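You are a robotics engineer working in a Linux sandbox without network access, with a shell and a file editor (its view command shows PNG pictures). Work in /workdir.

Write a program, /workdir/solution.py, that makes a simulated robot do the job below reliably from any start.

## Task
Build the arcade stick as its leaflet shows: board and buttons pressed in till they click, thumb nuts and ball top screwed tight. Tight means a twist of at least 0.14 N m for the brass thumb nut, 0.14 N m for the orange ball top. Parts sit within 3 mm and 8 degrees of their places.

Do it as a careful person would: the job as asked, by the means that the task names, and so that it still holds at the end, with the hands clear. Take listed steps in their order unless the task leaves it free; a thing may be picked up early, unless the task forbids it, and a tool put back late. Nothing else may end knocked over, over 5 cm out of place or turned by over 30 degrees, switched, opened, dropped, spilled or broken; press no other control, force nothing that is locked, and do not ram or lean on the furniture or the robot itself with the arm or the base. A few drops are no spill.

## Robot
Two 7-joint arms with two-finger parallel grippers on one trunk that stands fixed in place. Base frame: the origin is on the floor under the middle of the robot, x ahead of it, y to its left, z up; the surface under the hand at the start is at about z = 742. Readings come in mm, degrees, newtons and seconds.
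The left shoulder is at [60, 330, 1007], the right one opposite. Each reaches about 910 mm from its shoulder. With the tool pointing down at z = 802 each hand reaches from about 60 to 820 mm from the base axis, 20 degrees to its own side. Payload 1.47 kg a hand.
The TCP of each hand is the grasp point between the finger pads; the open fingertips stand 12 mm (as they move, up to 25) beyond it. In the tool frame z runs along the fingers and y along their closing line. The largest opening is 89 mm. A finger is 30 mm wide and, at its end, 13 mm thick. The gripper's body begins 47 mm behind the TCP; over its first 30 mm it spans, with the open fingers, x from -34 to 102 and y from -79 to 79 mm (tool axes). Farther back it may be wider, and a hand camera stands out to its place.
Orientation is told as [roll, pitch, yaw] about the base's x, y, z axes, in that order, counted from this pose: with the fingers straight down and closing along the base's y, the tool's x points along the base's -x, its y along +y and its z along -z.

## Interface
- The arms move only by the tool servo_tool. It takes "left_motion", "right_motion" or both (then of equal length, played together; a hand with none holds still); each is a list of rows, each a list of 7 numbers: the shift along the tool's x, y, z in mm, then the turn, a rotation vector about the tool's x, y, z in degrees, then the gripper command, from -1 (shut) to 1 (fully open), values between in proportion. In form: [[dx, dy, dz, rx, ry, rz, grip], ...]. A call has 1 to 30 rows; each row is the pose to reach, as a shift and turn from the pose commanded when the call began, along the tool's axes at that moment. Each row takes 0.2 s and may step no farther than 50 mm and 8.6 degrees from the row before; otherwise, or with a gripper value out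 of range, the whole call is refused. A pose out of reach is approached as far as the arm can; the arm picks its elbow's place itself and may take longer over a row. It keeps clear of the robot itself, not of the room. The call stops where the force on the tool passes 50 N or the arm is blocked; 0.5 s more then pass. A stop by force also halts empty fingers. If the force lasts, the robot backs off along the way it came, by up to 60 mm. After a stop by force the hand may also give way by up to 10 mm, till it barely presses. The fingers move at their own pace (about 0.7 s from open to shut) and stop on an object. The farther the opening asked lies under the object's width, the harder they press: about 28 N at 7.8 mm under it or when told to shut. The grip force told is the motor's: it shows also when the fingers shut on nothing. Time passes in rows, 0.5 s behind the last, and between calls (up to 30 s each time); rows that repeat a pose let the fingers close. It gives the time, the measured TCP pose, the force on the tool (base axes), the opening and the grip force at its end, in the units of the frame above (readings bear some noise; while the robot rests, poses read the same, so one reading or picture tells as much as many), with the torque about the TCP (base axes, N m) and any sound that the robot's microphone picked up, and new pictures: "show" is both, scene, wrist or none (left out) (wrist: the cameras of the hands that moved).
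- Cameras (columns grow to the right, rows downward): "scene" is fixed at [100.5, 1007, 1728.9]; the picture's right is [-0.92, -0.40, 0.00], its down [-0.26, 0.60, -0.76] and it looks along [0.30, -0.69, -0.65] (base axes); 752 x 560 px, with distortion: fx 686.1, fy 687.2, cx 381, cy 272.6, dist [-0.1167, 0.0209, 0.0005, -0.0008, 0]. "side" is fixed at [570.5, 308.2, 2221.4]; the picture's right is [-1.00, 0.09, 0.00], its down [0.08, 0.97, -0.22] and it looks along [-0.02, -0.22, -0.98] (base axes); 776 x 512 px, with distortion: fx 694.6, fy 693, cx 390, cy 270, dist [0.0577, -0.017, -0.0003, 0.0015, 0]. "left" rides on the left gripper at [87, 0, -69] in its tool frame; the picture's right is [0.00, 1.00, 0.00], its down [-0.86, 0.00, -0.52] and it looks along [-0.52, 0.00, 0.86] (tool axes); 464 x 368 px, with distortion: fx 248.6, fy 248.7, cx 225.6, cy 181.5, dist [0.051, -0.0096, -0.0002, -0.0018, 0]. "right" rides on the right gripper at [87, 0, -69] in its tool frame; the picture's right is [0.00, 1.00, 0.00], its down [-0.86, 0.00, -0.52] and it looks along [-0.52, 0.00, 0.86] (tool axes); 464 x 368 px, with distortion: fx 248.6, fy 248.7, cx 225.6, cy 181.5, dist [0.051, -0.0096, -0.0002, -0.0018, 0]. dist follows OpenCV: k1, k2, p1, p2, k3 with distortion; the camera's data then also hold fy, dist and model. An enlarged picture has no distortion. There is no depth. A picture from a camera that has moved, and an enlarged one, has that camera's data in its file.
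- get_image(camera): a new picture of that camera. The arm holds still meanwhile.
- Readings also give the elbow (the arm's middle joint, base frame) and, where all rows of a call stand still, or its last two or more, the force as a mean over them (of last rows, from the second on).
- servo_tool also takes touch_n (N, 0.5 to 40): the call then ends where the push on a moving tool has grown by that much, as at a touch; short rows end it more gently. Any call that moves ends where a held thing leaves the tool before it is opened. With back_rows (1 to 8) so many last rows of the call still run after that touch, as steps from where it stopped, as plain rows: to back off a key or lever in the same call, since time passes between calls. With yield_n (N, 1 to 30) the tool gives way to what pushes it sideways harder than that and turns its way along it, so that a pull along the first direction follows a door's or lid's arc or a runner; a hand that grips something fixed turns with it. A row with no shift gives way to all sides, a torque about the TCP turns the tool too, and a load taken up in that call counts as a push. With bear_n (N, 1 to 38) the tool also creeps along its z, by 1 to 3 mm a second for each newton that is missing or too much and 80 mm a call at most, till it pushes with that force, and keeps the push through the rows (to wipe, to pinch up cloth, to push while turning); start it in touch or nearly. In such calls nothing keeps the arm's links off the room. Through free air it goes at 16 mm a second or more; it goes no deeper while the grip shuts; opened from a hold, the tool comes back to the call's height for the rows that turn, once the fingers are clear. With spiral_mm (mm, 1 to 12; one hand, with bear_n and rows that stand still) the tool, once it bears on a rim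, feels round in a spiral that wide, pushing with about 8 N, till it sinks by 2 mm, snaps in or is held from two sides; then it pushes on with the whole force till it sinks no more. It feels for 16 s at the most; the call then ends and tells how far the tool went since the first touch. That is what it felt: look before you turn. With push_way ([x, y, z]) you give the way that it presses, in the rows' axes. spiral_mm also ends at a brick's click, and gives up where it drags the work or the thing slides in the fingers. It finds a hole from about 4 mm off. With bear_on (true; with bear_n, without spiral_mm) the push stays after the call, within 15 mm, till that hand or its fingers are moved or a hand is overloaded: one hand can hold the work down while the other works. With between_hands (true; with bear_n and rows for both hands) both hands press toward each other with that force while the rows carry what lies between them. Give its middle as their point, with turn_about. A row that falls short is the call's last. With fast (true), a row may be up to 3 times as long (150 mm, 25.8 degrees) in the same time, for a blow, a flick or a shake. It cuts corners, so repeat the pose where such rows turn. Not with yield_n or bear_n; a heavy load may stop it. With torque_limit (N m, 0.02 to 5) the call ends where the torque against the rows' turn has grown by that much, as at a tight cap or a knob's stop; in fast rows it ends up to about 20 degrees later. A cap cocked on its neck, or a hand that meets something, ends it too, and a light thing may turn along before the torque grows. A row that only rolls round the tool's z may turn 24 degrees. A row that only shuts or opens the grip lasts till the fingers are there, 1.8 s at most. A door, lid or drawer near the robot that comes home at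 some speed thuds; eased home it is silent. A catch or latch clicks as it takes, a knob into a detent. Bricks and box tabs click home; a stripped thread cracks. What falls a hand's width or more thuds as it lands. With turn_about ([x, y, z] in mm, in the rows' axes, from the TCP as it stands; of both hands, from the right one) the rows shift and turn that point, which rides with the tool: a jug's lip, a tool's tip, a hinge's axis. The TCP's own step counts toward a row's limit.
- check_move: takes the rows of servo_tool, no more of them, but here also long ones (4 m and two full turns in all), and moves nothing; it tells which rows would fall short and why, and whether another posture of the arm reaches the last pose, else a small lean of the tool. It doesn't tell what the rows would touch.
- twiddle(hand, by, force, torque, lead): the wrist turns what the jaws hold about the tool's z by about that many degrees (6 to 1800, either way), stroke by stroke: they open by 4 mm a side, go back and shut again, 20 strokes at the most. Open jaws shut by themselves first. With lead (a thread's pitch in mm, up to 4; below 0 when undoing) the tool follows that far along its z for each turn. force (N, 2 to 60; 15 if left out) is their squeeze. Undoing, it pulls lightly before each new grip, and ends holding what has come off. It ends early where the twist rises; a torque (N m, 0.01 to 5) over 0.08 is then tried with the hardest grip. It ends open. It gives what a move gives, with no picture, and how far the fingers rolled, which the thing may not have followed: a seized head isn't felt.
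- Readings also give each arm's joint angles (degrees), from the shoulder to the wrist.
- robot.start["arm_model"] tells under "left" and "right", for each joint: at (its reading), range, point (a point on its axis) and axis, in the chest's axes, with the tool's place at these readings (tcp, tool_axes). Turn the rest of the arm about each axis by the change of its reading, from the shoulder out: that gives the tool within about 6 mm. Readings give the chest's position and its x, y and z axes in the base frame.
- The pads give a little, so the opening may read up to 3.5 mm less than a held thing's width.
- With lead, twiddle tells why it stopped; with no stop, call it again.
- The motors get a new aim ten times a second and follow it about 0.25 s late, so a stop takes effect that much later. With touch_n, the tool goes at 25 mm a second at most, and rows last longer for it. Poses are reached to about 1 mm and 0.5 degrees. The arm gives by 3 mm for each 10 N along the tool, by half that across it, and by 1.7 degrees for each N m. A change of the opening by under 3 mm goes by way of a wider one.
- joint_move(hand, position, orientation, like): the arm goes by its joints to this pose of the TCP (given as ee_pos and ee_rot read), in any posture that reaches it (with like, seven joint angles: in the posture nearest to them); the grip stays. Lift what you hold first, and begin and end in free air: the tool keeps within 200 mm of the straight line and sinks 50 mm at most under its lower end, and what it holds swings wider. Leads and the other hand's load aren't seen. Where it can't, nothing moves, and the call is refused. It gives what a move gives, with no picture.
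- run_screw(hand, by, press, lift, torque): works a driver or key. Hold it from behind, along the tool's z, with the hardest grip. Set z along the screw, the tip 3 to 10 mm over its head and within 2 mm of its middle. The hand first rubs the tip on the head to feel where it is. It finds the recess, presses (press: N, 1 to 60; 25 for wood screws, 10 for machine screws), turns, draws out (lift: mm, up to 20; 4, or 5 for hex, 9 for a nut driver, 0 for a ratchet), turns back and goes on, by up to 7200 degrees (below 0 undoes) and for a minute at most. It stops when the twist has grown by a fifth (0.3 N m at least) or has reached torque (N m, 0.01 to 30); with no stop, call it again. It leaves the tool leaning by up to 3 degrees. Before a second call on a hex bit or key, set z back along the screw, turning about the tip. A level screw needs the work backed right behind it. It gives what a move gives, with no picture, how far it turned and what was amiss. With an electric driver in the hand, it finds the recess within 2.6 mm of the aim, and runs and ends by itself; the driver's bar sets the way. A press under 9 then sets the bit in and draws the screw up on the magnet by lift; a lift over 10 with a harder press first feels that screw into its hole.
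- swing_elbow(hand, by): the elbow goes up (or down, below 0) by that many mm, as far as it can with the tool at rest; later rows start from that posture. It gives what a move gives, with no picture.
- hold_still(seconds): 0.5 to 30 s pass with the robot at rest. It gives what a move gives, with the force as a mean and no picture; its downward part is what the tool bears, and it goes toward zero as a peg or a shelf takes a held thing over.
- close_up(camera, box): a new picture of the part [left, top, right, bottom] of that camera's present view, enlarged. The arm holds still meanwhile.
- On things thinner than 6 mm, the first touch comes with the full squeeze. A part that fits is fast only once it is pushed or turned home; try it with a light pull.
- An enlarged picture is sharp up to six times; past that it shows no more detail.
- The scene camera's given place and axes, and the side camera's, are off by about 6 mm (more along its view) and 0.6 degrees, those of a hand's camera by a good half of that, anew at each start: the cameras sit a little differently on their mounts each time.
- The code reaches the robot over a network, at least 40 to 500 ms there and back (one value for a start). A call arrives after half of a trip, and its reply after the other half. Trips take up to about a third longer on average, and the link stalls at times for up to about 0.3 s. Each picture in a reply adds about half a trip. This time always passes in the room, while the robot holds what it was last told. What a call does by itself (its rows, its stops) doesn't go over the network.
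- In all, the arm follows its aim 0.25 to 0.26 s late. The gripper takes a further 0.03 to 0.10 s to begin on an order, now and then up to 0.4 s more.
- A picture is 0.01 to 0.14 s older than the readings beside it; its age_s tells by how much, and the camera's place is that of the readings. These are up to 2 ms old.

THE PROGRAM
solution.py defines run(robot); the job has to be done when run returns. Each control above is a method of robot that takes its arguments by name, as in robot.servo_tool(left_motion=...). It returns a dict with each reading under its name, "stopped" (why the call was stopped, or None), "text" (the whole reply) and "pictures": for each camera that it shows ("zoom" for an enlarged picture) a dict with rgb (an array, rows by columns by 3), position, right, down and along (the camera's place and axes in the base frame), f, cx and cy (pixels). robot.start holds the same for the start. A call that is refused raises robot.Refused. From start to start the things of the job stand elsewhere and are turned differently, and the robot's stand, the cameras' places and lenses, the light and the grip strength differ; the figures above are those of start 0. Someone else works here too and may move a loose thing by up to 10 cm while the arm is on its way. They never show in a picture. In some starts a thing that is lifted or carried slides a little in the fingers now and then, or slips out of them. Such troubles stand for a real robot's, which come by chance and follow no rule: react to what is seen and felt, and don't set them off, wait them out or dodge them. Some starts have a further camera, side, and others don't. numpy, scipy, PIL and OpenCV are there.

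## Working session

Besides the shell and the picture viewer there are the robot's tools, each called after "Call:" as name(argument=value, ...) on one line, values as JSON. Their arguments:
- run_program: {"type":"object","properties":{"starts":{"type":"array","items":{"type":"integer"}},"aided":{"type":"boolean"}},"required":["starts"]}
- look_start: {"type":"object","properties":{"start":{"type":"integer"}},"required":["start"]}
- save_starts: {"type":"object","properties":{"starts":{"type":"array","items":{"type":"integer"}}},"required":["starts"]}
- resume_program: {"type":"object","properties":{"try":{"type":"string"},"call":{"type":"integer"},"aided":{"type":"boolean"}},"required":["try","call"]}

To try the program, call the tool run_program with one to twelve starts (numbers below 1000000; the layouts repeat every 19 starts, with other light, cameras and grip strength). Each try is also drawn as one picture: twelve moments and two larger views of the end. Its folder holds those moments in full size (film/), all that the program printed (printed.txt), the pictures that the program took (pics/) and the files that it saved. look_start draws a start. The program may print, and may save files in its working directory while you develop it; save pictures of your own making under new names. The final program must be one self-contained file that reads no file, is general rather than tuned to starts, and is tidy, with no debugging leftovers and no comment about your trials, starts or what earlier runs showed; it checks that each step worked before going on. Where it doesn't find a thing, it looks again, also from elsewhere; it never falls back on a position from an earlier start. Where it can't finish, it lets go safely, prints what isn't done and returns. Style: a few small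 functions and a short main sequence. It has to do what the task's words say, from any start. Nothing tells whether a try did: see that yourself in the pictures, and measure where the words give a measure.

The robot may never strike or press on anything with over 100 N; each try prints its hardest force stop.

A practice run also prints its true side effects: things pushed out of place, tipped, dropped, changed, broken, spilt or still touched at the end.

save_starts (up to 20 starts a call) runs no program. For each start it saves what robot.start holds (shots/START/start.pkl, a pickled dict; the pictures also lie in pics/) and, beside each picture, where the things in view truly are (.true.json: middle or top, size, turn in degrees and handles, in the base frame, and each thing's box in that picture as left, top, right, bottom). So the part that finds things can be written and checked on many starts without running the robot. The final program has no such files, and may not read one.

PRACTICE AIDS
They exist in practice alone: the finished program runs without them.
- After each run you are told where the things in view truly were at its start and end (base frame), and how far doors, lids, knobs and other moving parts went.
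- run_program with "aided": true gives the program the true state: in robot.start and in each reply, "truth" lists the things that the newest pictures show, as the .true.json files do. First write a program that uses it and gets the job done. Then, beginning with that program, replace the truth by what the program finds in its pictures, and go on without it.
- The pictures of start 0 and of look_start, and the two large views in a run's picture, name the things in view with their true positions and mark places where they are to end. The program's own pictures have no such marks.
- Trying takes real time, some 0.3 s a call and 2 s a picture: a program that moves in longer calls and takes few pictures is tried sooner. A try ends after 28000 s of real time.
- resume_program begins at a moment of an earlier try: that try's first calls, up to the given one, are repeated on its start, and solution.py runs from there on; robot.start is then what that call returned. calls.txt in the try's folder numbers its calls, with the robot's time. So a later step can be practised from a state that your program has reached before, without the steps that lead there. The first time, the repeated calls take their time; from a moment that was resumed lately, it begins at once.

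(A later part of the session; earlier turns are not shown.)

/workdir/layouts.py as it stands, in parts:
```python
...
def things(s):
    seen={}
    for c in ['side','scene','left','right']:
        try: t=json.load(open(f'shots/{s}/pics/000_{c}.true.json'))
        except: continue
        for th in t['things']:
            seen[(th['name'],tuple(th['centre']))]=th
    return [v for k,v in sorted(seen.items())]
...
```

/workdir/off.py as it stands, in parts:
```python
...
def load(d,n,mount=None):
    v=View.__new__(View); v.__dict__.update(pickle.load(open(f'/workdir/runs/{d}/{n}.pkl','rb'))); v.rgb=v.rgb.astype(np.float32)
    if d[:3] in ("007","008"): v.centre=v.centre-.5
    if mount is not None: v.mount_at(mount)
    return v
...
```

```bash
cd /workdir && cat src/f_job.py
```

```text
# ---------------------------------------------------------------- grasps

@dataclass(eq=False)
class Grasp:
    tool: np.ndarray
    width: float
    held: np.ndarray               # the part's pose in the tool's frame

    def tools_for(self, pose, turns):
        """The tool's poses that bring the part to the pose, in each of the turns."""
        return [pose @ upright(0 * UP, turn) @ inv(self.held) for turn in turns]

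    @property
    def pitch(self):
        """The tool's pitch at which the part is upright."""
        return np.degrees(np.arctan2(self.held[0, 2], -self.held[2, 2]))


def panel_grasps(pose, pitch=45, depth=8):
    """The fingers are too wide for the holes, but with the tool pitched a corner of each goes into one."""
    for a, b in combinations(np.array(HOLES["red"] + HOLES["yellow"]), 2):
        width = norm(b - a) - 2 * np.sqrt(15 ** 2 - depth ** 2)
        for flip in (-90, 90):
            tool = tool_pose(0 * UP, np.degrees(np.arctan2(*(b - a)[::-1])) + flip, pitch)
            tool = centred(tool, (-15, 0, fingertip(width)), np.r_[(a + b) / 2, 3 - depth])
            yield Grasp(pose @ tool, width, inv(tool))


def grasps(part, pose):
    """The ways to take the part: from above or with a lean, and always square to its axis."""
    if part is PANEL:
        yield from panel_grasps(pose)
        return
    if 10 < tilt_of(pose) < 170:
        level = np.cross(UP, pose[:3, 2])
        poses = [pose @ upright(0 * UP, np.degrees(np.arctan2(*(level @ pose[:3, :2])[::-1])) + turn) for turn in (-90, 90)]
    else:
        poses = [pose @ upright(0 * UP, turn) for turn in np.arange(0, 360, part.period or 15)]
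    for pose, (turn, width), pitch in product(poses, part.grips, (0, -10, -20)):
        tool = tool_pose(0 * UP, heading_of(pose) + turn, pitch)
        tool = centred(tool, (fingertip(width) - part.bite) * UP, carry(pose, part.band * UP))
        yield Grasp(tool, width, inv(tool) @ pose)


# ---------------------------------------------------------------- the job

TWIST = 0.25


def is_seated(part, pose, seat):
    """Whether the part is in its place, or needs only to be pressed or screwed home."""
    offset = inv(seat) @ pose
    turned = part.period and abs(wrap(yaw_of(offset), part.period)) > 4
    slack = part.depths[1] + 1 if part.crown or part.lead else 2.5
    return norm(offset[:2, 3]) < 2.8 and offset[2, 3] < slack and tilt_of(offset) < 8 and not turned


class Job:
    def __init__(self, robot):
        self.rig = Rig(robot)
        self.arms = [Arm(self.rig, "left"), Arm(self.rig, "right")]
        self.bench = self.case = self.carrying = None
        self.loose = None          # where the part that is being worked on was last left
        self.found, self.missed, self.blocked, self.done = {}, [], [], []

    def use(self, arm):
        for other in self.arms:
            if other is not arm:
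                other.park()
        return arm

    @property
    def covered(self):
        return any(part is PANEL for part, _ in self.done)

    # Finding things

    def scan(self):
        views = []
        stops = [(390, 450), (390, 250), (390, 50), (570, 50), (570, 250), (570, 450)]
        for arm in self.arms:
            self.use(arm).set_opening(0)
            for winding, route in [(38, stops), (200, stops[::-1])]:
                for x, y in route:
                    arm.move(*arm.route(arm.pose, arm.wound(np.array([x, arm.side * y, TABLE + 245]), winding)))
                    views.append(arm.look())
        return views

    def survey(self):
        """Maps the bench, and notes where the case and the parts that are left may be."""
        views = self.scan()
        if self.bench is None:
            panel = BenchMap(views).search(PANEL, resting(PANEL, [STAND], [0]), 1)[0][0]
            for arm in self.arms[::-1]:
                panel = self.use(arm).calibrate(panel)
        self.bench = BenchMap(views)
        for part, count in Counter(part for part, _ in STEPS[len(self.done):]).items():
            poses = resting(part, part.levels + (LID,) * self.covered, [0])
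            poses += resting(part, [0], (40, 90, 180)) if part.tumbles else []
            used = [self.case @ frame(place) for other, place in self.done if other is part]
            self.found[part] = [(pose, score) for pose, score in self.bench.search(part, poses, count + len(used) + 3)
                                if all(norm((pose - seat)[:2, 3]) > 12 for seat in used)]
            for pose, _ in self.found[part][:count]:
                self.bench.stamp(part, pose, 4)
        if self.loose is None:
            part, level = (PANEL, RIM) if self.covered else (CASE, 0)
            self.case = raised(self.inspect(part, self.bench.search(part, resting(part, [level], [0]), 1)[0][0])[1], -level)
        self.bench.stamp(CASE, self.case, 4)

    def candidate(self, part):
        """The likeliest place of the part; one where it was missed before counts for less."""
        def rating(match):
            pose, score = match
            return score * 0.6 ** sum(other is part and norm((pose - at)[:2, 3]) < 15 for other, at in self.missed)

        if not self.found[part]:
            raise Setback(f"no {part.name} is in sight")
        self.found[part].sort(key=rating)
        return self.found[part].pop()[0]

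    def go_to_best(self, options):
        """Of the options (cost, arm, poses to visit, ...), takes the cheapest that can be done to its first pose."""
        for cost, arm, poses, *rest in sorted(options, key=lambda option: option[0])[:25]:
            if cost < np.inf and self.use(arm).can_visit(*poses):
                arm.travel(poses[0])
                return arm, *rest
        raise Setback("no hand can get there")

    def inspect(self, part, guess):
        """Looks closely from two sides; gives the arm that did, and the part's pose near the guess."""
        middle, views = carry(guess, part.middle), []
        for _ in range(2):
            options = []
            for arm in self.arms:
                tools = [arm.facing(middle, 225 + 0.7 * part.radius, yaw, pitch) for yaw in ANY_TURN for pitch in (0, -20)
                         if all(abs(wrap(yaw - heading_of(view.tool))) > 55 for view in views)]
                for tool, crowding in zip(tools, self.bench.crowding(tools, 89)):
                    effort = norm((tool - arm.pose)[:3, 3]) / 20 + abs(arm.winding(tool) - arm.winding(arm.pose)) / 20
                    options.append((crowding + arm.strain(tool) + effort + 180 - tilt_of(tool), arm, [tool]))
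                arm.set_opening(89)
            arm, = self.go_to_best(options)
            views.append(arm.look_at(part, guess))
        on_lid = self.covered and part is not PANEL and CASE_ROOM.contains(carry(inv(self.case), middle))
        pose, quality = identify(views, part, guess, (TABLE + LID) * on_lid)
        if quality < 0.3:
            self.missed.append((part, guess))
            raise Setback(f"the {part.name} isn't where it was expected")
        return arm, pose

    # Taking and carrying

    def take(self, part, pose, seat):
        """Picks the part up; tells whether the grasp lets it go straight to the seat."""
        self.bench.clear(part, pose, 6)
        ways, options, gap = list(grasps(part, pose)), [], 8 if part is PANEL else 14
        for grasp, cost in zip(ways, self.bench.crowding([way.tool for way in ways], [way.width + gap for way in ways])):
            cost += 100 * sum(norm((grasp.tool - tool)[:3] * (1, 1, 1, 0.03)) < 0.9 for tool in self.blocked)
            path = [raised(grasp.tool, 45), grasp.tool]
            for arm in self.arms:
                if part is PANEL or abs(grasp.pitch) < 5:
                    goal = min(grasp.tools_for(seat, part.turns), key=arm.strain)
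                    options.append((cost + arm.strain(grasp.tool) + arm.strain(goal), arm, [*path, goal], grasp, True))
                if part is not PANEL:
                    detour = 45 + max(0, abs(grasp.pitch - 20) - 40) + 180 - tilt_of(grasp.tool)
                    options.append((cost + arm.strain(grasp.tool) + detour, arm, path, grasp, False))
        arm, grasp, direct = self.go_to_best(options)
        arm.work_fingers(grasp.width + gap)
        seen, quality = fit_pose([arm.look_at(part, pose)], part, pose, LEVEL, 3)
        if quality < 0.3 or norm((seen - pose)[:3, 3]) > 5:
            raise Setback(f"the {part.name} has moved")
        self.close_on(arm, part, grasp, seen)
        return direct

    def close_on(self, arm, part, grasp, pose):
        tool = centred(grasp.tool, grasp.held[:3, 3], pose[:3, 3])
        arm.settle(raised(tool, part.bite + min(12, part.height - part.band) + 4))
        if arm.lower(tool, 4) > max(2.5, part.bite - 2):
            self.blocked.append(grasp.tool)
            raise Setback(f"something is in the way of the fingers at the {part.name}")
        if self.rig.reply["stopped"]:
            arm.move(raised(arm.pose, 0.3 + max(0, fingertip(grasp.width) - fingertip(arm.opening))))
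        arm.work_fingers(0)
        grasp.held, self.carrying = inv(arm.pose) @ pose, (arm, part, grasp)
        arm.move(raised(arm.pose, 30), step=10)
        self.check_grasp()

    def check_grasp(self):
        """Makes sure that the part is still in the fingers, and sees how it sits there."""
        arm, part, grasp = self.carrying
        if arm.opening < 3:
            raise Setback(f"the {part.name} has slipped out")
        guess = arm.pose @ grasp.held
        views = [arm.look_at(part, guess)]
        fits = [fit_pose(views, part, guess, stiffness, reach) for stiffness, reach in [(LEVEL, 3), (FREE, 3), (FREE, 8)]]
        pose, quality = max(fits, key=lambda fit: fit[1] + 0.1 * (fit is fits[0]))
        if quality < 0.3:
            raise Setback(f"the {part.name} isn't held as it should be")
        grasp.held = inv(arm.pose) @ pose

    def set_down(self):
        """Stands the held part, as upright as can be, on a free spot that both hands reach."""
        arm, part, grasp = self.carrying
        room = CELL * ndimage.distance_transform_edt(self.bench.heights == 0)[::10, ::10]
        spots = GRID[::10, ::10].reshape(-1, 3)
        costs = 2 * (part.radius + 35 - room.ravel()).clip(0) + norm(spots - (520, 0, TABLE), axis=1) / 8
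        options = []
        for k in costs.argsort()[:12]:
            tools = [tool_pose(spots[k], yaw, np.clip(grasp.pitch, -20, 60)) for yaw in ANY_TURN]
            tools = [centred(tool, carry(grasp.held, part.middle), spots[k]) for tool in tools]
            corners = [(x, 0, fingertip(arm.opening)) for x in (-15, 15)]
            drop = TABLE - np.vstack([part.shape.hull(tools[0] @ grasp.held), carry(tools[0], corners)])[:, 2].min()
            tools = [raised(tool, drop + 0.5) for tool in tools]
            for tool, crowding in zip(tools, self.bench.crowding(tools, arm.opening + 10)):
                options.append((costs[k] + crowding + arm.strain(tool), arm, [raised(tool, 15), tool], tool))
        _, tool = self.go_to_best(options)
        arm.lower(tool, 4)
        pose = arm.pose @ grasp.held
        self.release(upright((*carry(pose, part.middle)[:2], TABLE), yaw_of(pose)))

    def release(self, pose):
        self.carrying[0].let_go()
        self.carrying, self.loose = None, pose

    # Putting together

    def insert(self, place):
        """Brings the held part to a pose that is given in the case's frame, and lets it go."""
        arm, part, grasp = self.carrying
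        entry, caught, free = part.depths
        tools = grasp.tools_for(self.case @ place, part.turns)
        self.go_to_best([(arm.strain(tool), arm, [raised(tool, entry + 15), tool]) for tool in tools])
        if self.covered:
            lid, quality = fit_pose([arm.look()], PANEL, raised(self.case, RIM), LEVEL, 4)
            if quality < 0.3:
                raise Setback("the case has moved")
            self.case = raised(lid, -RIM)
        self.check_grasp()
        seat = self.case @ place
        turn = yaw_of(inv(seat) @ arm.pose @ grasp.held)
        goal, = grasp.tools_for(seat, [90 * round(turn / 90) if part.period else turn])
        if part is not PANEL and tilt_of(goal) < 165:
            raise Setback(f"the {part.name} has turned in the fingers")
        self.rig.clicked = False
        arm.settle(raised(goal, entry + 2))
        if arm.lower(raised(goal, free), 8 if part is BOARD else 5) + free > caught:
            arm.bear(8, spiral_mm=3, push_way=(-UP @ arm.pose[:3, :3]).tolist())
        self.release(raised(seat, 2 * bool(part.crown) + 4 * bool(part.lead)))

    def press(self, arm, part, seat):
        """Presses the part home with shut fingers till it clicks."""
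        heading = heading_of(arm.pose)
        heading += wrap(yaw_of(seat) - heading, 180) if part is BOARD else 0
        tool = tool_pose(carry(seat, (part.crown + fingertip(0)) * UP), heading)
        arm.set_opening(0)
        for force in (10, 25):
            if not self.rig.clicked:
                arm.travel(raised(tool, part.depths[1] + 5))
                arm.lower(raised(tool, -6), force)
        if not self.rig.clicked:
            raise Setback(f"the {part.name} didn't click")

    def screw(self, arm, part, pose, seat):
        """Turns the part down its thread till it is seated and tight."""
        tight, width = False, part.grips[0][1]
        for _ in range(8):
            if tight and pose[2, 3] < seat[2, 3] + 1.5:
                return
            tool = arm.wound(carry(pose, (part.band - part.bite + 1 + fingertip(width)) * UP), 170)
            arm.set_opening(width + 12)
            arm.travel(raised(tool, 35))
            arm.settle(raised(tool, part.height))
            arm.lower(tool, 5)
            arm.work_fingers(0)
            if tight:
                arm.twiddle(-240, force=40, lead=-part.lead)
                arm.work_fingers(0)
            arm.bear(3)
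            tight = all(arm.twiddle(1440, force=15, lead=part.lead, torque=TWIST) for _ in range(2))
            arm.let_go()
            pose = self.inspect(part, raised(pose, max(seat[2, 3] - pose[2, 3], -4 * part.lead)))[1]
        raise Setback(f"the {part.name} doesn't come tight")

    def mount(self, part, place):
        """Brings a part to its place, if need be by way of the bench, and makes it fast there."""
        if not self.covered and self.loose is None:
            self.case = self.inspect(CASE, self.case)[1]
        for _ in range(8):
            guess, self.loose = self.candidate(part) if self.loose is None else self.loose, None
            arm, pose = self.inspect(part, guess)
            if is_seated(part, pose, self.case @ frame(place)):
                return self.fasten(arm, part, pose, place)
            # The wrist can't give the panel half a turn in one grasp, so then it is first laid crosswise on the case.
            turn = yaw_of(inv(self.case) @ pose)
            goal = upright((20, 0, RIM), 90 * np.sign(turn)) if part is PANEL and abs(turn) > 135 else frame(place)
            if self.take(part, pose, self.case @ goal):
                self.insert(goal)
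            else:
                self.set_down()
        raise Setback(f"the {part.name} doesn't go into its place")

    def fasten(self, arm, part, pose, place):
        self.loose = pose
        if part.crown:
            self.press(arm, part, self.case @ frame(place))
        if part.lead:
            self.screw(arm, part, pose, self.case @ frame(place))
        if part is PANEL:
            self.case = raised(pose, -RIM)
        self.loose = None
        self.done.append((part, place))

    # Recovering

    def empty_hand(self):
        if self.carrying and self.carrying[0].opening > 3:
            self.set_down()
        self.carrying = None

    def attempt(self, step, *arguments):
        """Does the step; after each setback it looks over the bench and tries again."""
        for tries_left in range(7, -1, -1):
            try:
                self.empty_hand()
                if self.bench is None or tries_left < 7:
                    self.survey()
                return step(*arguments)
            except Setback as setback:
                if not tries_left:
                    raise
                print(f"Looking again: {setback}.")

    def withdraw(self):
        for step in (self.empty_hand, *[arm.park for arm in self.arms]):
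            with suppress(Setback):
                step()


def run(robot):
    job = Job(robot)
    try:
        for part, place in STEPS:
            job.attempt(job.mount, part, place)
        print("The arcade stick is built.")
    except Setback as setback:
        print(f"Stopped, since {setback}. Not done: {', '.join(part.name for part, _ in STEPS[len(job.done):])}.")
    job.withdraw()
```

```bash
cd /workdir && cat hooks.py var1.py build.py
```

```text
# ======== development hooks
import time, pickle, traceback, sys
np.set_printoptions(suppress=True,linewidth=200,precision=1)
LOG=open('log.txt','w'); T0=time.time(); NK=[0]; RIG=[None]
def log(*a): print(*a,file=LOG,flush=True)
def P(pose): return f'{pose[:3,3].round(2).tolist()} yaw {yaw_of(pose):.1f} tilt {tilt_of(pose):.1f}'
def extra(r): return ' | '.join(l for l in r['text'].split('\n') if not re.match(r'(left|right)_|chest|t:|(left|right) joints|stops so far',l))
def draw(v,E=None,s=1.0):
    im=np.clip(v.rgb,0,255).astype(np.uint8)
    if E is not None:
      for u,w in v.project(E[:,:3]):
        if abs(u)<3000 and abs(w)<3000: cv2.circle(im,(int(u*16),int(w*16)),12,(255,0,255),-1,cv2.LINE_AA,4)
    return im[...,::-1]
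def pack(v): return dict(rgb=cv2.imencode('.png',np.uint8(np.round(v.rgb/v.arm.gains)))[1],f=v.f,centre=v.centre,tool=v.tool,opening=v.opening,arm=v.arm.name,mount=v.arm.mount,gains=v.arm.gains)
def keep(tag,views,part,guess,pose,q,**more):
    NK[0]+=1; name=f'k{NK[0]:03d}_{tag}_{part.name.split()[0]}'
    cv2.imwrite(name+'.jpg',np.hstack([draw(v,placed(pose,v.outline(part.shape,pose))) for v in views]))
    pickle.dump(dict(views=[pack(v) for v in views],part=part.name,guess=guess,pose=pose,q=q,**more),open(name+'.pkl','wb'))
    log(f'  {name} q {q:.2f} {P(pose)} moved {(pose-guess)[:3,3].round(2).tolist()}')
def _wrap():
    global identify,fit_pose
    ask0,id0,fit0,init0=Rig.ask,identify,fit_pose,Setback.__init__
    def ask(self,control,**a):
        RIG[0]=self; r=ask0(self,control,**a)
        if control=='close_up': return r
        if control=='check_move':
            if 'every row' not in r['text']: log('    check',list(a)[0][:5],r['text'][:230].replace('\n',' '))
            return r
        h=a.get('hand') or list(a)[0].split('_')[0]; who='<'.join(f.name for f in traceback.extract_stack()[-2:-8:-1] if f.name not in('call','play','move','ask'))
        log(f"    t{r['t']:.0f} [{time.time()-T0:.0f}] {h[0]} {who[:34]} {r[h+'_ee_pos']} {r[h+'_ee_rot']} F{r[h+'_force']} o{r[h+'_opening']} j{np.round(r[h+'_joint angles']).astype(int).tolist()} {extra(r)}")
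        return r
    Rig.ask=ask
    def identify(views,part,guess,floor):
        pose,q=id0(views,part,guess,floor); keep('id',views,part,guess,pose,q,floor=floor); return pose,q
    def fit_pose(views,part,guess,stiffness,reach,floor=0.0):
        pose,q=fit0(views,part,guess,stiffness,reach,floor); f=sys._getframe(1); who=f.f_code.co_name
        if who=='<listcomp>': who=f.f_back.f_code.co_name
        if who!='identify':
            if stiffness is LEVEL: keep(who,views,part,guess,pose,q)
            else: log(f'      free {reach} q {q:.2f} {P(pose)} moved {(pose-guess)[:3,3].round(2).tolist()}')
        return pose,q
    def init(self,*a): log('SETBACK',*a); init0(self,*a)
    Setback.__init__=init
    scan0,survey0,mount0,cal0,best0=Job.scan,Job.survey,Job.mount,Arm.calibrate,Job.go_to_best
    def scan(self):
        self.views=scan0(self); NK[0]+=1; self.sname=f'k{NK[0]:03d}_survey'; pickle.dump(dict(views=[pack(v) for v in self.views]),open(self.sname+'0.pkl','wb')); return self.views
    def survey(self):
        try: survey0(self)
        finally:
            if self.bench is not None:
                pickle.dump(dict(mounts={a.name:a.mount for a in self.arms},case=self.case,done=len(self.done)),open(self.sname+'1.pkl','wb'))
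                cv2.imwrite(self.sname+'.png',cv2.applyColorMap(np.uint8(np.sqrt(self.bench.heights/300)*255),cv2.COLORMAP_TURBO)[::-1,::-1])
                for part,F in self.found.items(): log(' found',part.name,[(p[:3,3].round().astype(int).tolist(),round(tilt_of(p)),round(float(q),2)) for p,q in F])
    def mount(self,part,place):
        log(f'STEP {len(self.done)} {part.name} {place} t{self.rig.reply["t"]:.0f} [{time.time()-T0:.0f}]'); mount0(self,part,place); log('DONE',part.name,'case',P(self.case))
    def calibrate(self,panel):
        m=self.mount; log('calibrate',self.name,P(panel)); look0=self.look; V=[]
        self.look=lambda *a:(V.append(look0(*a)),V[-1])[1]
        p=panel
        try: p=cal0(self,panel)
        finally: del self.look; keep('cal',V,PANEL,panel,p,0,mount0=m)
        log('calibrated',P(p),'mount',(inv(m)@self.mount)[:3,3],turn_of(inv(m)@self.mount)); return p
    def best(self,options):
        o=sorted(options,key=lambda o:o[0]); log('   options',sys._getframe(1).f_code.co_name,[(round(float(x[0])),x[1].name[0],round(heading_of(x[2][0])),round(180-tilt_of(x[2][0])),*[y for y in x[3:] if isinstance(y,bool)]) for x in o[:4]]); return best0(self,options)
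    Job.scan,Job.survey,Job.mount,Arm.calibrate,Job.go_to_best=scan,survey,mount,calibrate,best
_wrap()
_run=run
def run(robot):
    s=min(range(19),key=lambda k:norm(np.subtract(LAYOUTS[k],robot.start['left_ee_pos']))); log('layout',s)
    variant(s,robot)
    try: _run(robot)
    except Exception: log(traceback.format_exc()); print(traceback.format_exc()[-700:])
def variant(s,robot): pass
def variant(s,robot):
    global TWIST
    TWIST={17:0.4,2:0.6,15:1.0}.get(s,0.25)
    screw0=Job.screw
    def screw(self,arm,part,pose,seat):
        if len(self.done)==3 or part is BALL: screw0(self,arm,part,pose,seat)
    Job.screw=screw
    n=[0]; survey0=Job.survey
    def survey(self):
        n[0]+=1
        if n[0]>4: raise KeyError('enough')
        survey0(self)
    Job.survey=survey
import glob,sys,pickle
s=''.join(open(f).read() for f in sorted(glob.glob('/workdir/src/*.py'))).rstrip('\n')+'\n'
if len(sys.argv)>1:
    L=[pickle.load(open(f'/workdir/shots/{k}/start.pkl','rb'))['left_ee_pos'] for k in range(19)]
    s+=open('/workdir/hooks.py').read()+f'LAYOUTS={L}\n'
    if sys.argv[1]!='-': s+=open(sys.argv[1]).read()
open('/workdir/solution.py','w').write(s)
```

View /workdir/start0/pics/000_scene.png

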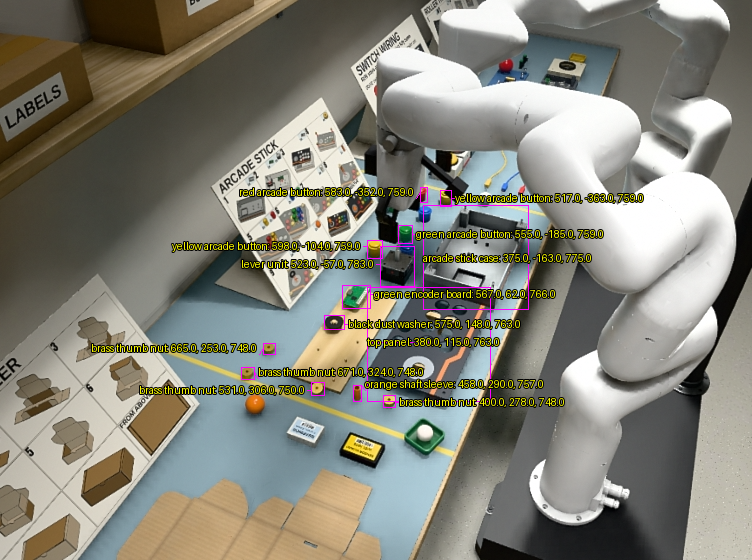

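```bash
cd /workdir && ls runs/ && ls runs/017_start1 | head -80 && cat mock.py sheet.py offl.py layouts.py; free -m; nproc
```

```text
002_start0
003_start0
004_start0
005_start0
006_start11
006_start17
006_start8
007_start0
008_start0
009_start10
009_start13
010_start17
011_start17
012_start17
013_start17
014_start0
014_start1
014_start10
014_start11
014_start12
014_start13
014_start15
014_start17
014_start2
014_start4
014_start5
014_start9
015_start11
016_start0
016_start12
016_start13
016_start14
016_start16
016_start17
016_start18
016_start2
016_start3
016_start5
016_start7
016_start8
017_start0
017_start1
017_start10
017_start11
017_start12
017_start13
017_start15
017_start17
017_start2
017_start4
017_start5
017_start9
k001_survey.png
k001_survey0.pkl
k001_survey1.pkl
k002_cal_top.jpg
k002_cal_top.pkl
k003_cal_top.jpg
k003_cal_top.pkl
k004_id_case.jpg
k004_id_case.pkl
k005_id_case.jpg
k005_id_case.pkl
k006_id_lever.jpg
k006_id_lever.pkl
k007_take_lever.jpg
k007_take_lever.pkl
k008_check_grasp_lever.jpg
k008_check_grasp_lever.pkl
k009_check_grasp_lever.jpg
k009_check_grasp_lever.pkl
k010_id_lever.jpg
k010_id_lever.pkl
k011_id_case.jpg
k011_id_case.pkl
k012_id_board.jpg
k012_id_board.pkl
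k013_take_board.jpg
k013_take_board.pkl
k014_check_grasp_board.jpg
k014_check_grasp_board.pkl
k015_check_grasp_board.jpg
k015_check_grasp_board.pkl
k016_id_board.jpg
k016_id_board.pkl
k017_id_case.jpg
k017_id_case.pkl
k018_id_top.jpg
k018_id_top.pkl
k019_take_top.jpg
k019_take_top.pkl
k020_check_grasp_top.jpg
k020_check_grasp_top.pkl
k021_check_grasp_top.jpg
k021_check_grasp_top.pkl
k022_id_top.jpg
k022_id_top.pkl
k023_id_thumb.jpg
k023_id_thumb.pkl
k024_take_thumb.jpg
k024_take_thumb.pkl
k025_survey0.pkl
log.txt
pics
printed.txt
solution.py
import sys,os,glob,pickle,types,copy
s=int(sys.argv[1]); os.makedirs('/tmp/m',exist_ok=True); os.chdir('/tmp/m')
src=open('/workdir/solution.py').read()
a=src.index('# ======== development hooks')
exec(compile(src[:a],'solution.py','exec'))
fit0,id0=fit_pose,identify
def fit_pose(views,part,guess,*a,**k):
    if sys._getframe(1).f_code.co_name!='<listcomp>': fit0(views,part,guess,*a,**k)
    return guess,0.9
def identify(views,part,guess,floor):
    id0(views,part,guess,floor); return guess,0.9
S=pickle.load(open(f'/workdir/runs/014_start{s}/survey.pkl','rb'))
scan0=Job.scan
def scan(self):
    scan0(self); V=[]
    for d in S['views']:
        if d['box']!=(0,0,1,1): continue
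        arm=self.arms[d['arm']=='right']; arm.mount=S['mounts'][d['arm']]
        v=View.__new__(View); v.rgb=np.float32(cv2.imdecode(d['rgb'],1)*arm.gains); v.f,v.centre,v.tool,v.opening,v.arm=d['f'],d['centre'],d['tool'],d['opening'],arm; V.append(v)
    return V
Job.scan=scan
cal0=Arm.calibrate
def cal(self,p):
    m=self.mount
    try: cal0(self,p)
    except Setback: pass
    self.mount=m; return p
Arm.calibrate=cal
exec(compile('\n'*src[:a].count('\n')+src[a:],'solution.py','exec'))
class Robot:
    class Refused(Exception): pass
    def __init__(self):
        self.start=pickle.load(open(f'/workdir/shots/{s}/start.pkl','rb')); self.r={k:v for k,v in self.start.items() if k!='pictures'}
    def pose(self,h): return tool_pose(self.r[h+'_ee_pos'],*self.r[h+'_ee_rot'][::-1])
    def set(self,h,p):
        self.r=dict(self.r); self.r[h+'_ee_pos']=p[:3,3].round(1).tolist(); self.r[h+'_ee_rot']=Rotation.from_matrix((p@frame(turn=(0,180,0)))[:3,:3]).as_euler('xyz',degrees=True).round(1).tolist()
        arm=[a for a in ARMS if a.name==h][0]; self.r[h+'_joint angles']=[0]*6+[arm.winding(p)-180]
    def servo_tool(self,**k):
        h=list(k)[0].split('_')[0]; rows=np.array(k[h+'_motion']); assert 1<=len(rows)<=30
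        import json; json.dumps(k)
        P_=[np.eye(4)]+[frame(r[:3],r[3:6]) for r in rows]
        for a,b in zip(P_,P_[1:]): assert norm((a-b)[:3,3])<=50 and norm(turn_of(inv(a)@b))<=8.6
        self.set(h,self.pose(h)@P_[-1]); self.r[h+'_opening']=max(20,(rows[-1][6]+1)*44.4); self.r['t']+=0.2*len(rows)+0.8; self.r['text']='heard: snap' if k.get('touch_n')==10 else ''
        return self.r
    def check_move(self,**k):
        assert len(list(k.values())[0])<=30; return dict(text='every row is in reach')
    def twiddle(self,**k):
        import json; json.dumps(k); self.r=dict(self.r,text='rose to the torque'); return self.r
    def close_up(self,camera,box):
        assert 0<=box[0]<box[2]<=464 and 0<=box[1]<box[3]<=368,box
        z=464/(box[2]-box[0]); return dict(text='',pictures={'zoom':dict(rgb=np.random.randint(0,255,(374,464,3),np.uint8),f=248.6*z,cx=(225.6-box[0])*z,cy=(181.5-box[1])*z)})
ARMS=[]; i0=Arm.__init__
def init(self,*a): i0(self,*a); ARMS.append(self)
Arm.__init__=init
run(Robot())
import sys,cv2,numpy as np,os
# sheet.py WIDTH SCALE files... : packs pictures in rows, with names
W,sc=int(sys.argv[1]),float(sys.argv[2]); rows=[[]]
for f in sys.argv[3:]:
    im=cv2.imread(f); im=cv2.resize(im,None,fx=sc,fy=sc,interpolation=cv2.INTER_AREA)[:,:W].copy()
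    t=f.split('start')[-1][:-4]; cv2.putText(im,t,(2,12),0,0.45,(0,0,0),3); cv2.putText(im,t,(2,12),0,0.45,(255,255,255),1)
    if sum(i.shape[1] for i in rows[-1])+im.shape[1]>W: rows.append([])
    rows[-1].append(im)
out=[]
for r in rows:
    h=max(i.shape[0] for i in r); r=np.hstack([np.pad(i,((0,h-i.shape[0]),(0,0),(0,0))) for i in r]); out.append(np.pad(r,((0,2),(0,W-r.shape[1]),(0,0))))
cv2.imwrite('/workdir/v/a.png',np.vstack(out))
import os,glob,types
os.makedirs('/tmp/w',exist_ok=True); os.chdir('/tmp/w')
for f in sorted(glob.glob('/workdir/src/*.py')): exec(compile(open(f).read(),f,'exec'))
exec(open('/workdir/dev.py').read())
os.chdir('/workdir')
def old(d,arm):
    v=View.__new__(View); v.rgb=np.float32(cv2.imdecode(d['rgb'],1)*arm.gains); v.f,v.centre,v.tool,v.opening,v.arm=d['f'],d['centre'],d['tool'],d['opening'],arm; return v
def survey(s,cal=True):
    S=pickle.load(open(glob.glob(f'/workdir/runs/014_start{s}/survey.pkl')[0],'rb')); st=pickle.load(open(f'/workdir/shots/{s}/start.pkl','rb'))
    A={a:types.SimpleNamespace(mount=S['mounts' if cal else 'mounts0'][a],gains=white_balance(st['pictures'][a]['rgb'])) for a in ('left','right')}; S['arms']=A
    return S,[old(d,A[d['arm']]) for d in S['views'] if d['box']==(0,0,1,1)]
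NAMES={'thumb nut':'brass thumb nut','red button':'red arcade button','yellow button':'yellow arcade button','green button':'green arcade button','sleeve':'orange shaft sleeve','dust washer':'black dust washer','board':'green encoder board','lever unit':'lever unit','top panel':'top panel','case':'arcade stick case'}
def rate(M,T,parts):
    o=''
    for part,n in parts:
        t=time.time(); F=M.search(part,resting(part,part.levels[:1 if part is PANEL else 9],[0])+(resting(part,[0],(40,90,180)) if part is NUT else []),n+1); o+=f' {part.name[:5]}'+(f'({time.time()-t:.0f}s)' if time.time()-t>3 else '')
        for k,(p,q) in enumerate(F):
            tr=T.get(NAMES.get(part.name)); ok='' if tr is None else '+' if any(norm((p-x)[:2,3])<9 and (not part.period or abs(wrap(yaw_of(p)-yaw_of(x),part.period))<8) for x in tr) else '-'
            o+=(' |' if k==n else ' ')+f'{q*100:.0f}{ok}'
    return o
ALL=[(CASE,1),(LEVER,1),(BOARD,1),(NUT,4),*[(b,2) for b in BUTTONS.values()],(SLEEVE,1),(WASHER,1),(BALL,1)]
import json,glob,pickle
import numpy as np
def things(s):
    seen={}
    for c in ['side','scene','left','right']:
        try: t=json.load(open(f'shots/{s}/pics/000_{c}.true.json'))
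        except: continue
        for th in t['things']:
            seen[(th['name'],tuple(th['centre']))]=th
    return [v for k,v in sorted(seen.items())]
if __name__=='__main__':
  for s in range(19):
    T=things(s)
    d=pickle.load(open(f'shots/{s}/start.pkl','rb'))
    o=f'{s:2d} '
    for n in ['arcade stick case','top panel','lever unit','green encoder board','orange shaft sleeve']:
        for t in T:
            if t['name']==n: o+=f"{n.split()[-1]} {t['centre'][0]:.0f},{t['centre'][1]:.0f},{t['centre'][2]:.0f} y{t['yaw']:.0f} t{t['tilt']} | "
    print(o,len(T),[ (t['name'],t['tilt']) for t in T if t['tilt']], d['left_ee_pos'],d['right_ee_pos'],d['left_ee_rot'],d['right_ee_rot'],d['chest position'])
               total        used        free      shared  buff/cache   available
Mem:            3987         388        3564          13         283        3598
Swap:              0           0           0
2
```

```bash
cd /workdir && tail -32 runs/017_start1/log.txt | cut -c1-260; python3 sheet.py 1860 1.0 runs/017_start1/k023_id_thumb.jpg runs/017_start1/k024_take_thumb.jpg; python3 - <<'E'
import layouts
for t in layouts.things(1): print(t['name'],t['centre'],t['tilt'],t.get('size'))
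E
```

```text
    t469 [1164] l settle<close_on<take [559.3, 327.2, 783.5] [-0.3, -0.1, 164.9] F[0.8, 0.2, 0.3] o35.6 j[112, -76, -94, 115, -79, 80, 31] 
    t471 [1166] l lower<close_on<take [560.0, 326.8, 770.3] [-0.3, -0.1, 165.0] F[0.3, -0.1, 0.4] o35.6 j[113, -76, -96, 115, -80, 79, 31] 
    t472 [1167] l work_fingers<close_on<take<mount [560.0, 326.7, 770.3] [-0.3, -0.1, 165.0] F[-0.8, -0.7, 0.4] o0.1 j[113, -76, -96, 115, -80, 79, 31] 
    t474 [1169] l close_on<take<mount [558.8, 326.9, 799.8] [-0.3, -0.1, 164.9] F[-0.3, 0.8, -0.8] o0.1 j[112, -75, -92, 115, -78, 82, 31] 
SETBACK the thumb nut has slipped out
    t479 [1175] l scan<scan<survey [391.3, 449.9, 985.6] [-0.1, 0.5, 58.2] F[-0.1, -0.1, 0.0] o0.1 j[82, -88, -53, 129, -63, 116, -83] 
    t482 [1179] l scan<scan<survey [387.6, 250.8, 987.5] [0.1, -0.2, 24.2] F[0.7, -0.3, 0.1] o0.1 j[108, -81, -54, 133, -57, 109, -87] 
    t485 [1184] l scan<scan<survey [393.4, 50.1, 988.0] [0.1, 0.1, -2.0] F[-0.5, 0.2, -0.6] o0.1 j[143, -69, -66, 116, -60, 101, -96] 
    t488 [1187] l scan<scan<survey [569.8, 50.8, 985.3] [0.0, 0.2, 9.0] F[0.0, 0.0, 0.5] o0.1 j[158, -66, -81, 81, -67, 102, -108] 
    t491 [1192] l scan<scan<survey [570.0, 247.4, 988.3] [-0.1, -0.2, 29.1] F[0.6, 0.9, 0.5] o0.1 j[126, -68, -73, 98, -66, 102, -100] 
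    t494 [1197] l scan<scan<survey [571.1, 449.7, 985.0] [0.1, 0.0, 51.2] F[0.0, 0.6, -0.7] o0.1 j[107, -72, -72, 96, -69, 105, -100] 
    t499 [1204] l scan<scan<survey [568.3, 450.6, 987.5] [-0.2, -0.1, -162.1] F[0.0, -0.5, -0.2] o0.1 j[102, -54, -83, 98, -54, 91, 40] 
    t501 [1207] l scan<scan<survey [570.7, 450.8, 987.1] [0.3, -0.1, -147.0] F[-0.4, -0.9, -0.5] o0.1 j[101, -52, -85, 98, -51, 89, 54] 
    t504 [1211] l scan<scan<survey [572.1, 249.9, 986.1] [0.1, 0.2, -168.8] F[0.0, 0.3, -0.2] o0.1 j[122, -51, -84, 100, -51, 88, 54] 
    t507 [1216] l scan<scan<survey [567.1, 51.2, 987.4] [-0.2, -0.2, 171.3] F[-0.7, 0.3, -0.1] o0.1 j[157, -52, -95, 83, -52, 91, 50] 
    t510 [1221] l scan<scan<survey [390.0, 49.3, 986.6] [0.3, 0.1, 159.7] F[-0.2, 0.0, 0.6] o0.1 j[134, -51, -70, 118, -47, 85, 58] 
    t513 [1226] l scan<scan<survey [391.5, 249.7, 987.0] [-0.1, 0.2, -173.7] F[0.1, 0.1, 0.1] o0.1 j[96, -65, -56, 134, -49, 94, 66] 
    t516 [1231] l scan<scan<survey [388.9, 449.3, 988.2] [-0.4, 0.0, -140.1] F[1.3, -0.1, -0.8] o0.1 j[71, -72, -56, 131, -54, 102, 71] 
    t521 [1239] l park<use<scan [350.9, 520.7, 1006.4] [-0.1, 0.0, 103.1] F[0.4, 0.3, -0.2] o0.1 j[77, -94, -46, 126, -64, 127, -47] 
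    t524 [1243] r scan<scan<survey [389.3, -450.8, 987.0] [-0.3, 0.1, -57.9] F[-0.9, -0.3, -0.9] o0.1 j[23, -30, -37, 136, -19, 70, -125] 
    t527 [1248] r scan<scan<survey [389.9, -250.4, 986.4] [0.0, 0.0, -24.6] F[-0.6, 0.6, -0.6] o0.1 j[40, -29, -23, 138, -12, 69, -131] 
    t530 [1255] r scan<scan<survey [389.3, -50.6, 988.3] [-0.2, -0.1, 2.1] F[0.2, 0.6, -0.2] o0.1 j[55, -8, -14, 122, -2, 66, -140] 
    t533 [1260] r scan<scan<survey [571.7, -48.2, 987.4] [0.4, -0.3, -8.9] F[0.2, -0.8, 0.7] o0.1 j[46, 23, -22, 86, 9, 73, -148] 
    t536 [1266] r scan<scan<survey [570.6, -250.7, 986.0] [-0.3, 0.0, -29.2] F[-0.7, -0.1, 0.1] o0.1 j[36, 10, -29, 104, 5, 68, -145] 
    t539 [1271] r scan<scan<survey [569.0, -449.2, 988.5] [-0.2, 0.3, -51.0] F[0.9, 0.1, -0.4] o0.1 j[24, 12, -42, 101, 9, 70, -148] 
    t544 [1279] r scan<scan<survey [568.8, -450.6, 986.8] [0.1, 0.5, 161.9] F[-0.1, -1.0, -0.4] o0.1 j[42, 18, -63, 102, 17, 70, -7] 
    t546 [1282] r scan<scan<survey [569.7, -448.6, 986.4] [0.0, -0.1, 146.9] F[-0.7, 0.1, -1.0] o0.1 j[43, 20, -65, 101, 19, 71, 7] 
    t549 [1286] r scan<scan<survey [570.8, -250.6, 988.5] [0.0, 0.2, 168.8] F[0.3, 0.0, 0.3] o0.1 j[61, 14, -58, 103, 13, 69, 11] 
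    t552 [1291] r scan<scan<survey [568.8, -49.8, 988.2] [-0.2, -0.1, -171.3] F[-0.3, 0.4, 0.6] o0.1 j[64, 28, -47, 85, 21, 76, 7] 
    t555 [1296] r scan<scan<survey [390.0, -48.8, 985.5] [-0.1, 0.1, -159.5] F[-1.6, -0.1, 0.0] o0.1 j[84, -10, -41, 122, -7, 66, 26] 
    t558 [1301] r scan<scan<survey [390.7, -252.0, 986.3] [-0.1, 0.0, 173.5] F[0.0, -1.1, 0.3] o0.1 j[64, -37, -42, 138, -24, 73, 42] 
    t561 [1305] r scan<scan<survey [389.4, -449.9, 990.3] [0.4, 0.1, 139.9] F[-0.1, 0.5, -0.2] o0.1 j[44, -42, -50, 134, -32, 78, 50] 
arcade stick case [342.0, -184.0, 775.0] 0 [260.0, 160.0, 66.0]
black dust washer [525.0, 148.0, 763.0] 0 [38.0, 38.0, 2.0]
brass thumb nut [350.0, 315.0, 748.0] 0 [22.0, 22.0, 12.0]
brass thumb nut [511.0, -109.0, 748.0] 0 [22.0, 22.0, 12.0]
brass thumb nut [560.0, 327.0, 748.0] 0 [22.0, 22.0, 12.0]
brass thumb nut [599.0, 243.0, 748.0] 0 [22.0, 22.0, 12.0]
green arcade button [389.0, -380.0, 759.0] 0 [33.0, 33.0, 33.0]
green arcade button [585.0, -54.0, 759.0] 0 [33.0, 33.0, 33.0]
green encoder board [517.0, 62.0, 766.0] 0 [62.0, 38.0, 9.0]
lever unit [483.0, -36.0, 783.0] 0 [56.0, 56.0, 82.0]
orange shaft sleeve [422.0, 10.0, 757.0] 0 [13.0, 12.0, 29.0]
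red arcade button [538.0, -197.0, 759.0] 0 [33.0, 33.0, 33.0]
red arcade button [545.0, -264.0, 759.0] 0 [33.0, 33.0, 33.0]
top panel [305.0, 109.0, 763.0] 0 [260.0, 160.0, 3.0]
yellow arcade button [450.0, -439.0, 759.0] 0 [33.0, 33.0, 33.0]
yellow arcade button [464.0, -111.0, 759.0] 0 [33.0, 33.0, 33.0]
```

View /workdir/v/a.png

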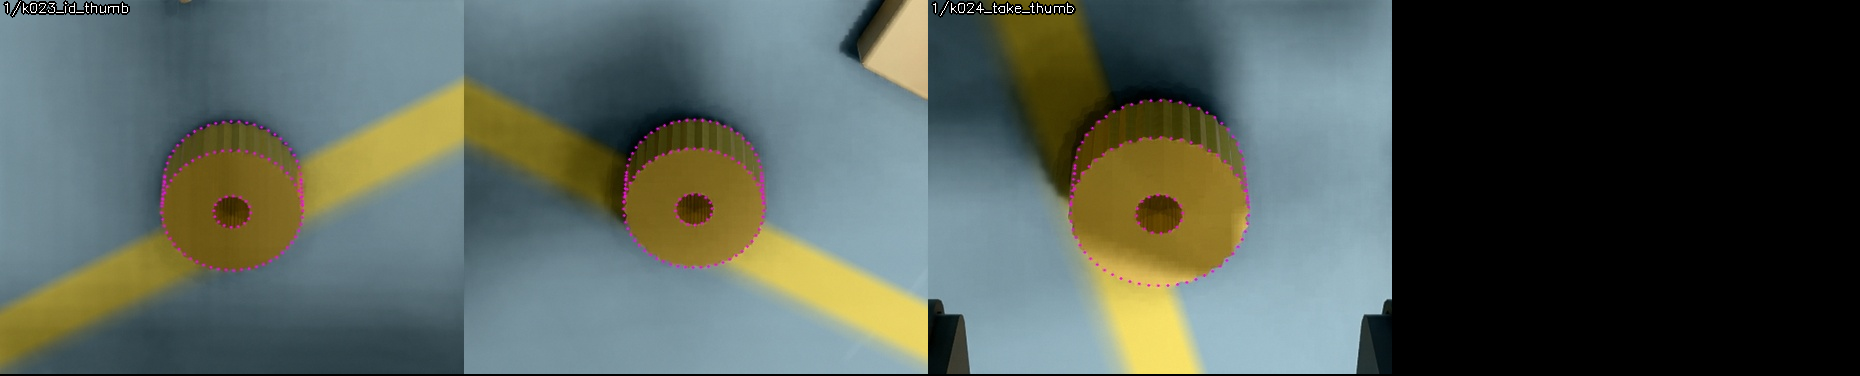

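```bash
cd /workdir && grep -n "STEP 3" -A 22 runs/017_start1/log.txt | cut -c1-240; python3 - <<'E'
import pickle,cv2,numpy as np
S=pickle.load(open('runs/017_start1/k025_survey0.pkl','rb'))
S0=pickle.load(open('runs/017_start1/k001_survey0.pkl','rb'))
ims=[cv2.imdecode(s['views'][k]['rgb'],1)[...,::-1] for s in (S0,S) for k in (4,5,6,7)]
cv2.imwrite('v/a.png',np.vstack([np.hstack(ims[:4]),np.hstack(ims[4:])]))
E
```

```text
228:STEP 3 thumb nut (-118, 68, 53.0) t435 [1122]
229-   options inspect [(18, 'l', 60, 0), (18, 'l', 75, 0), (18, 'l', 90, 0), (18, 'l', 45, 0)]
230-    t439 [1127] r park<use<go_to_best [349.2, -519.3, 1008.0] [0.1, 0.1, -103.4] F[-0.3, -0.5, -0.6] o88.6 j[9, -32, -34, 134, -18, 74, -93] 
231-    t443 [1130] l travel<go_to_best<best [539.0, 293.7, 890.8] [0.1, 0.0, 60.0] F[0.0, 0.1, -0.1] o88.5 j[114, -79, -77, 115, -74, 97, -69] 
232-    t444 [1132] l travel<go_to_best<best [539.9, 295.6, 882.9] [-0.3, 0.3, 60.0] F[0.3, 0.1, 0.5] o88.5 j[113, -79, -78, 116, -75, 96, -69] 
233-   options inspect [(6, 'l', 120, 0), (7, 'l', 135, 0), (9, 'l', 150, 0), (10, 'l', 165, 0)]
234-    t448 [1138] l travel<go_to_best<best [576.1, 295.2, 892.2] [0.1, -0.1, 119.9] F[-1.0, -1.2, 0.6] o88.5 j[118, -74, -82, 107, -72, 93, -13] 
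235-    t450 [1139] l travel<go_to_best<best [576.7, 294.0, 881.1] [0.2, -0.1, 119.8] F[0.3, -0.8, -0.2] o88.5 j[119, -74, -83, 107, -72, 92, -13] 
236-  k023_id_thumb q 0.46 [560.09, 326.53, 742.0] yaw -0.0 tilt 0.0 moved [0.09, 0.53, 0.0]
237-   options take [(42, 'l', 165, 0, True), (49, 'l', -165, 0, True), (50, 'l', 180, 0, True), (67, 'l', 150, 0, True)]
238-    t456 [1150] l travel<go_to_best<best [560.3, 326.7, 892.9] [-0.2, 0.0, 165.4] F[0.0, -0.2, -0.2] o88.5 j[112, -69, -83, 111, -68, 89, 29] 
239-    t458 [1151] l travel<go_to_best<best [560.8, 325.9, 814.1] [0.2, 0.1, 164.9] F[1.1, -0.5, -0.1] o88.5 j[112, -74, -91, 115, -76, 82, 30] 
240-    t460 [1153] l work_fingers<take<mount<mount [560.8, 325.9, 814.3] [0.2, 0.1, 164.9] F[0.3, 0.1, -1.0] o35.6 j[112, -74, -91, 115, -76, 82, 30] 
241-  k024_take_thumb q 0.55 [560.04, 326.6, 742.0] yaw -0.0 tilt 0.0 moved [-0.05, 0.07, 0.0]
242-    t463 [1158] l settle<close_on<take [559.8, 326.3, 787.8] [-0.2, 0.1, 165.0] F[0.0, 0.3, 0.2] o35.6 j[112, -76, -94, 116, -79, 80, 31] 
243-    t464 [1159] l settle<close_on<take [559.7, 326.4, 784.9] [-0.2, 0.1, 165.0] F[-0.6, 0.9, -0.2] o35.6 j[112, -76, -94, 116, -79, 80, 31] 
244-    t466 [1160] l settle<close_on<take [559.8, 326.3, 785.0] [0.1, -0.3, 165.0] F[-0.8, 0.6, 0.6] o35.6 j[112, -76, -94, 115, -79, 80, 31] 
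245-    t467 [1161] l settle<close_on<take [560.4, 326.5, 783.6] [0.1, 0.2, 164.9] F[-0.4, 0.1, -0.3] o35.6 j[112, -76, -94, 115, -79, 80, 31] 
246-    t468 [1162] l settle<close_on<take [560.4, 326.6, 783.6] [0.1, 0.2, 164.9] F[0.3, 0.0, -0.2] o35.6 j[112, -76, -94, 115, -79, 80, 31] 
247-    t469 [1164] l settle<close_on<take [559.3, 327.2, 783.5] [-0.3, -0.1, 164.9] F[0.8, 0.2, 0.3] o35.6 j[112, -76, -94, 115, -79, 80, 31] 
248-    t471 [1166] l lower<close_on<take [560.0, 326.8, 770.3] [-0.3, -0.1, 165.0] F[0.3, -0.1, 0.4] o35.6 j[113, -76, -96, 115, -80, 79, 31] 
249-    t472 [1167] l work_fingers<close_on<take<mount [560.0, 326.7, 770.3] [-0.3, -0.1, 165.0] F[-0.8, -0.7, 0.4] o0.1 j[113, -76, -96, 115, -80, 79, 31] 
250-    t474 [1169] l close_on<take<mount [558.8, 326.9, 799.8] [-0.3, -0.1, 164.9] F[-0.3, 0.8, -0.8] o0.1 j[112, -75, -92, 115, -78, 82, 31] 
```

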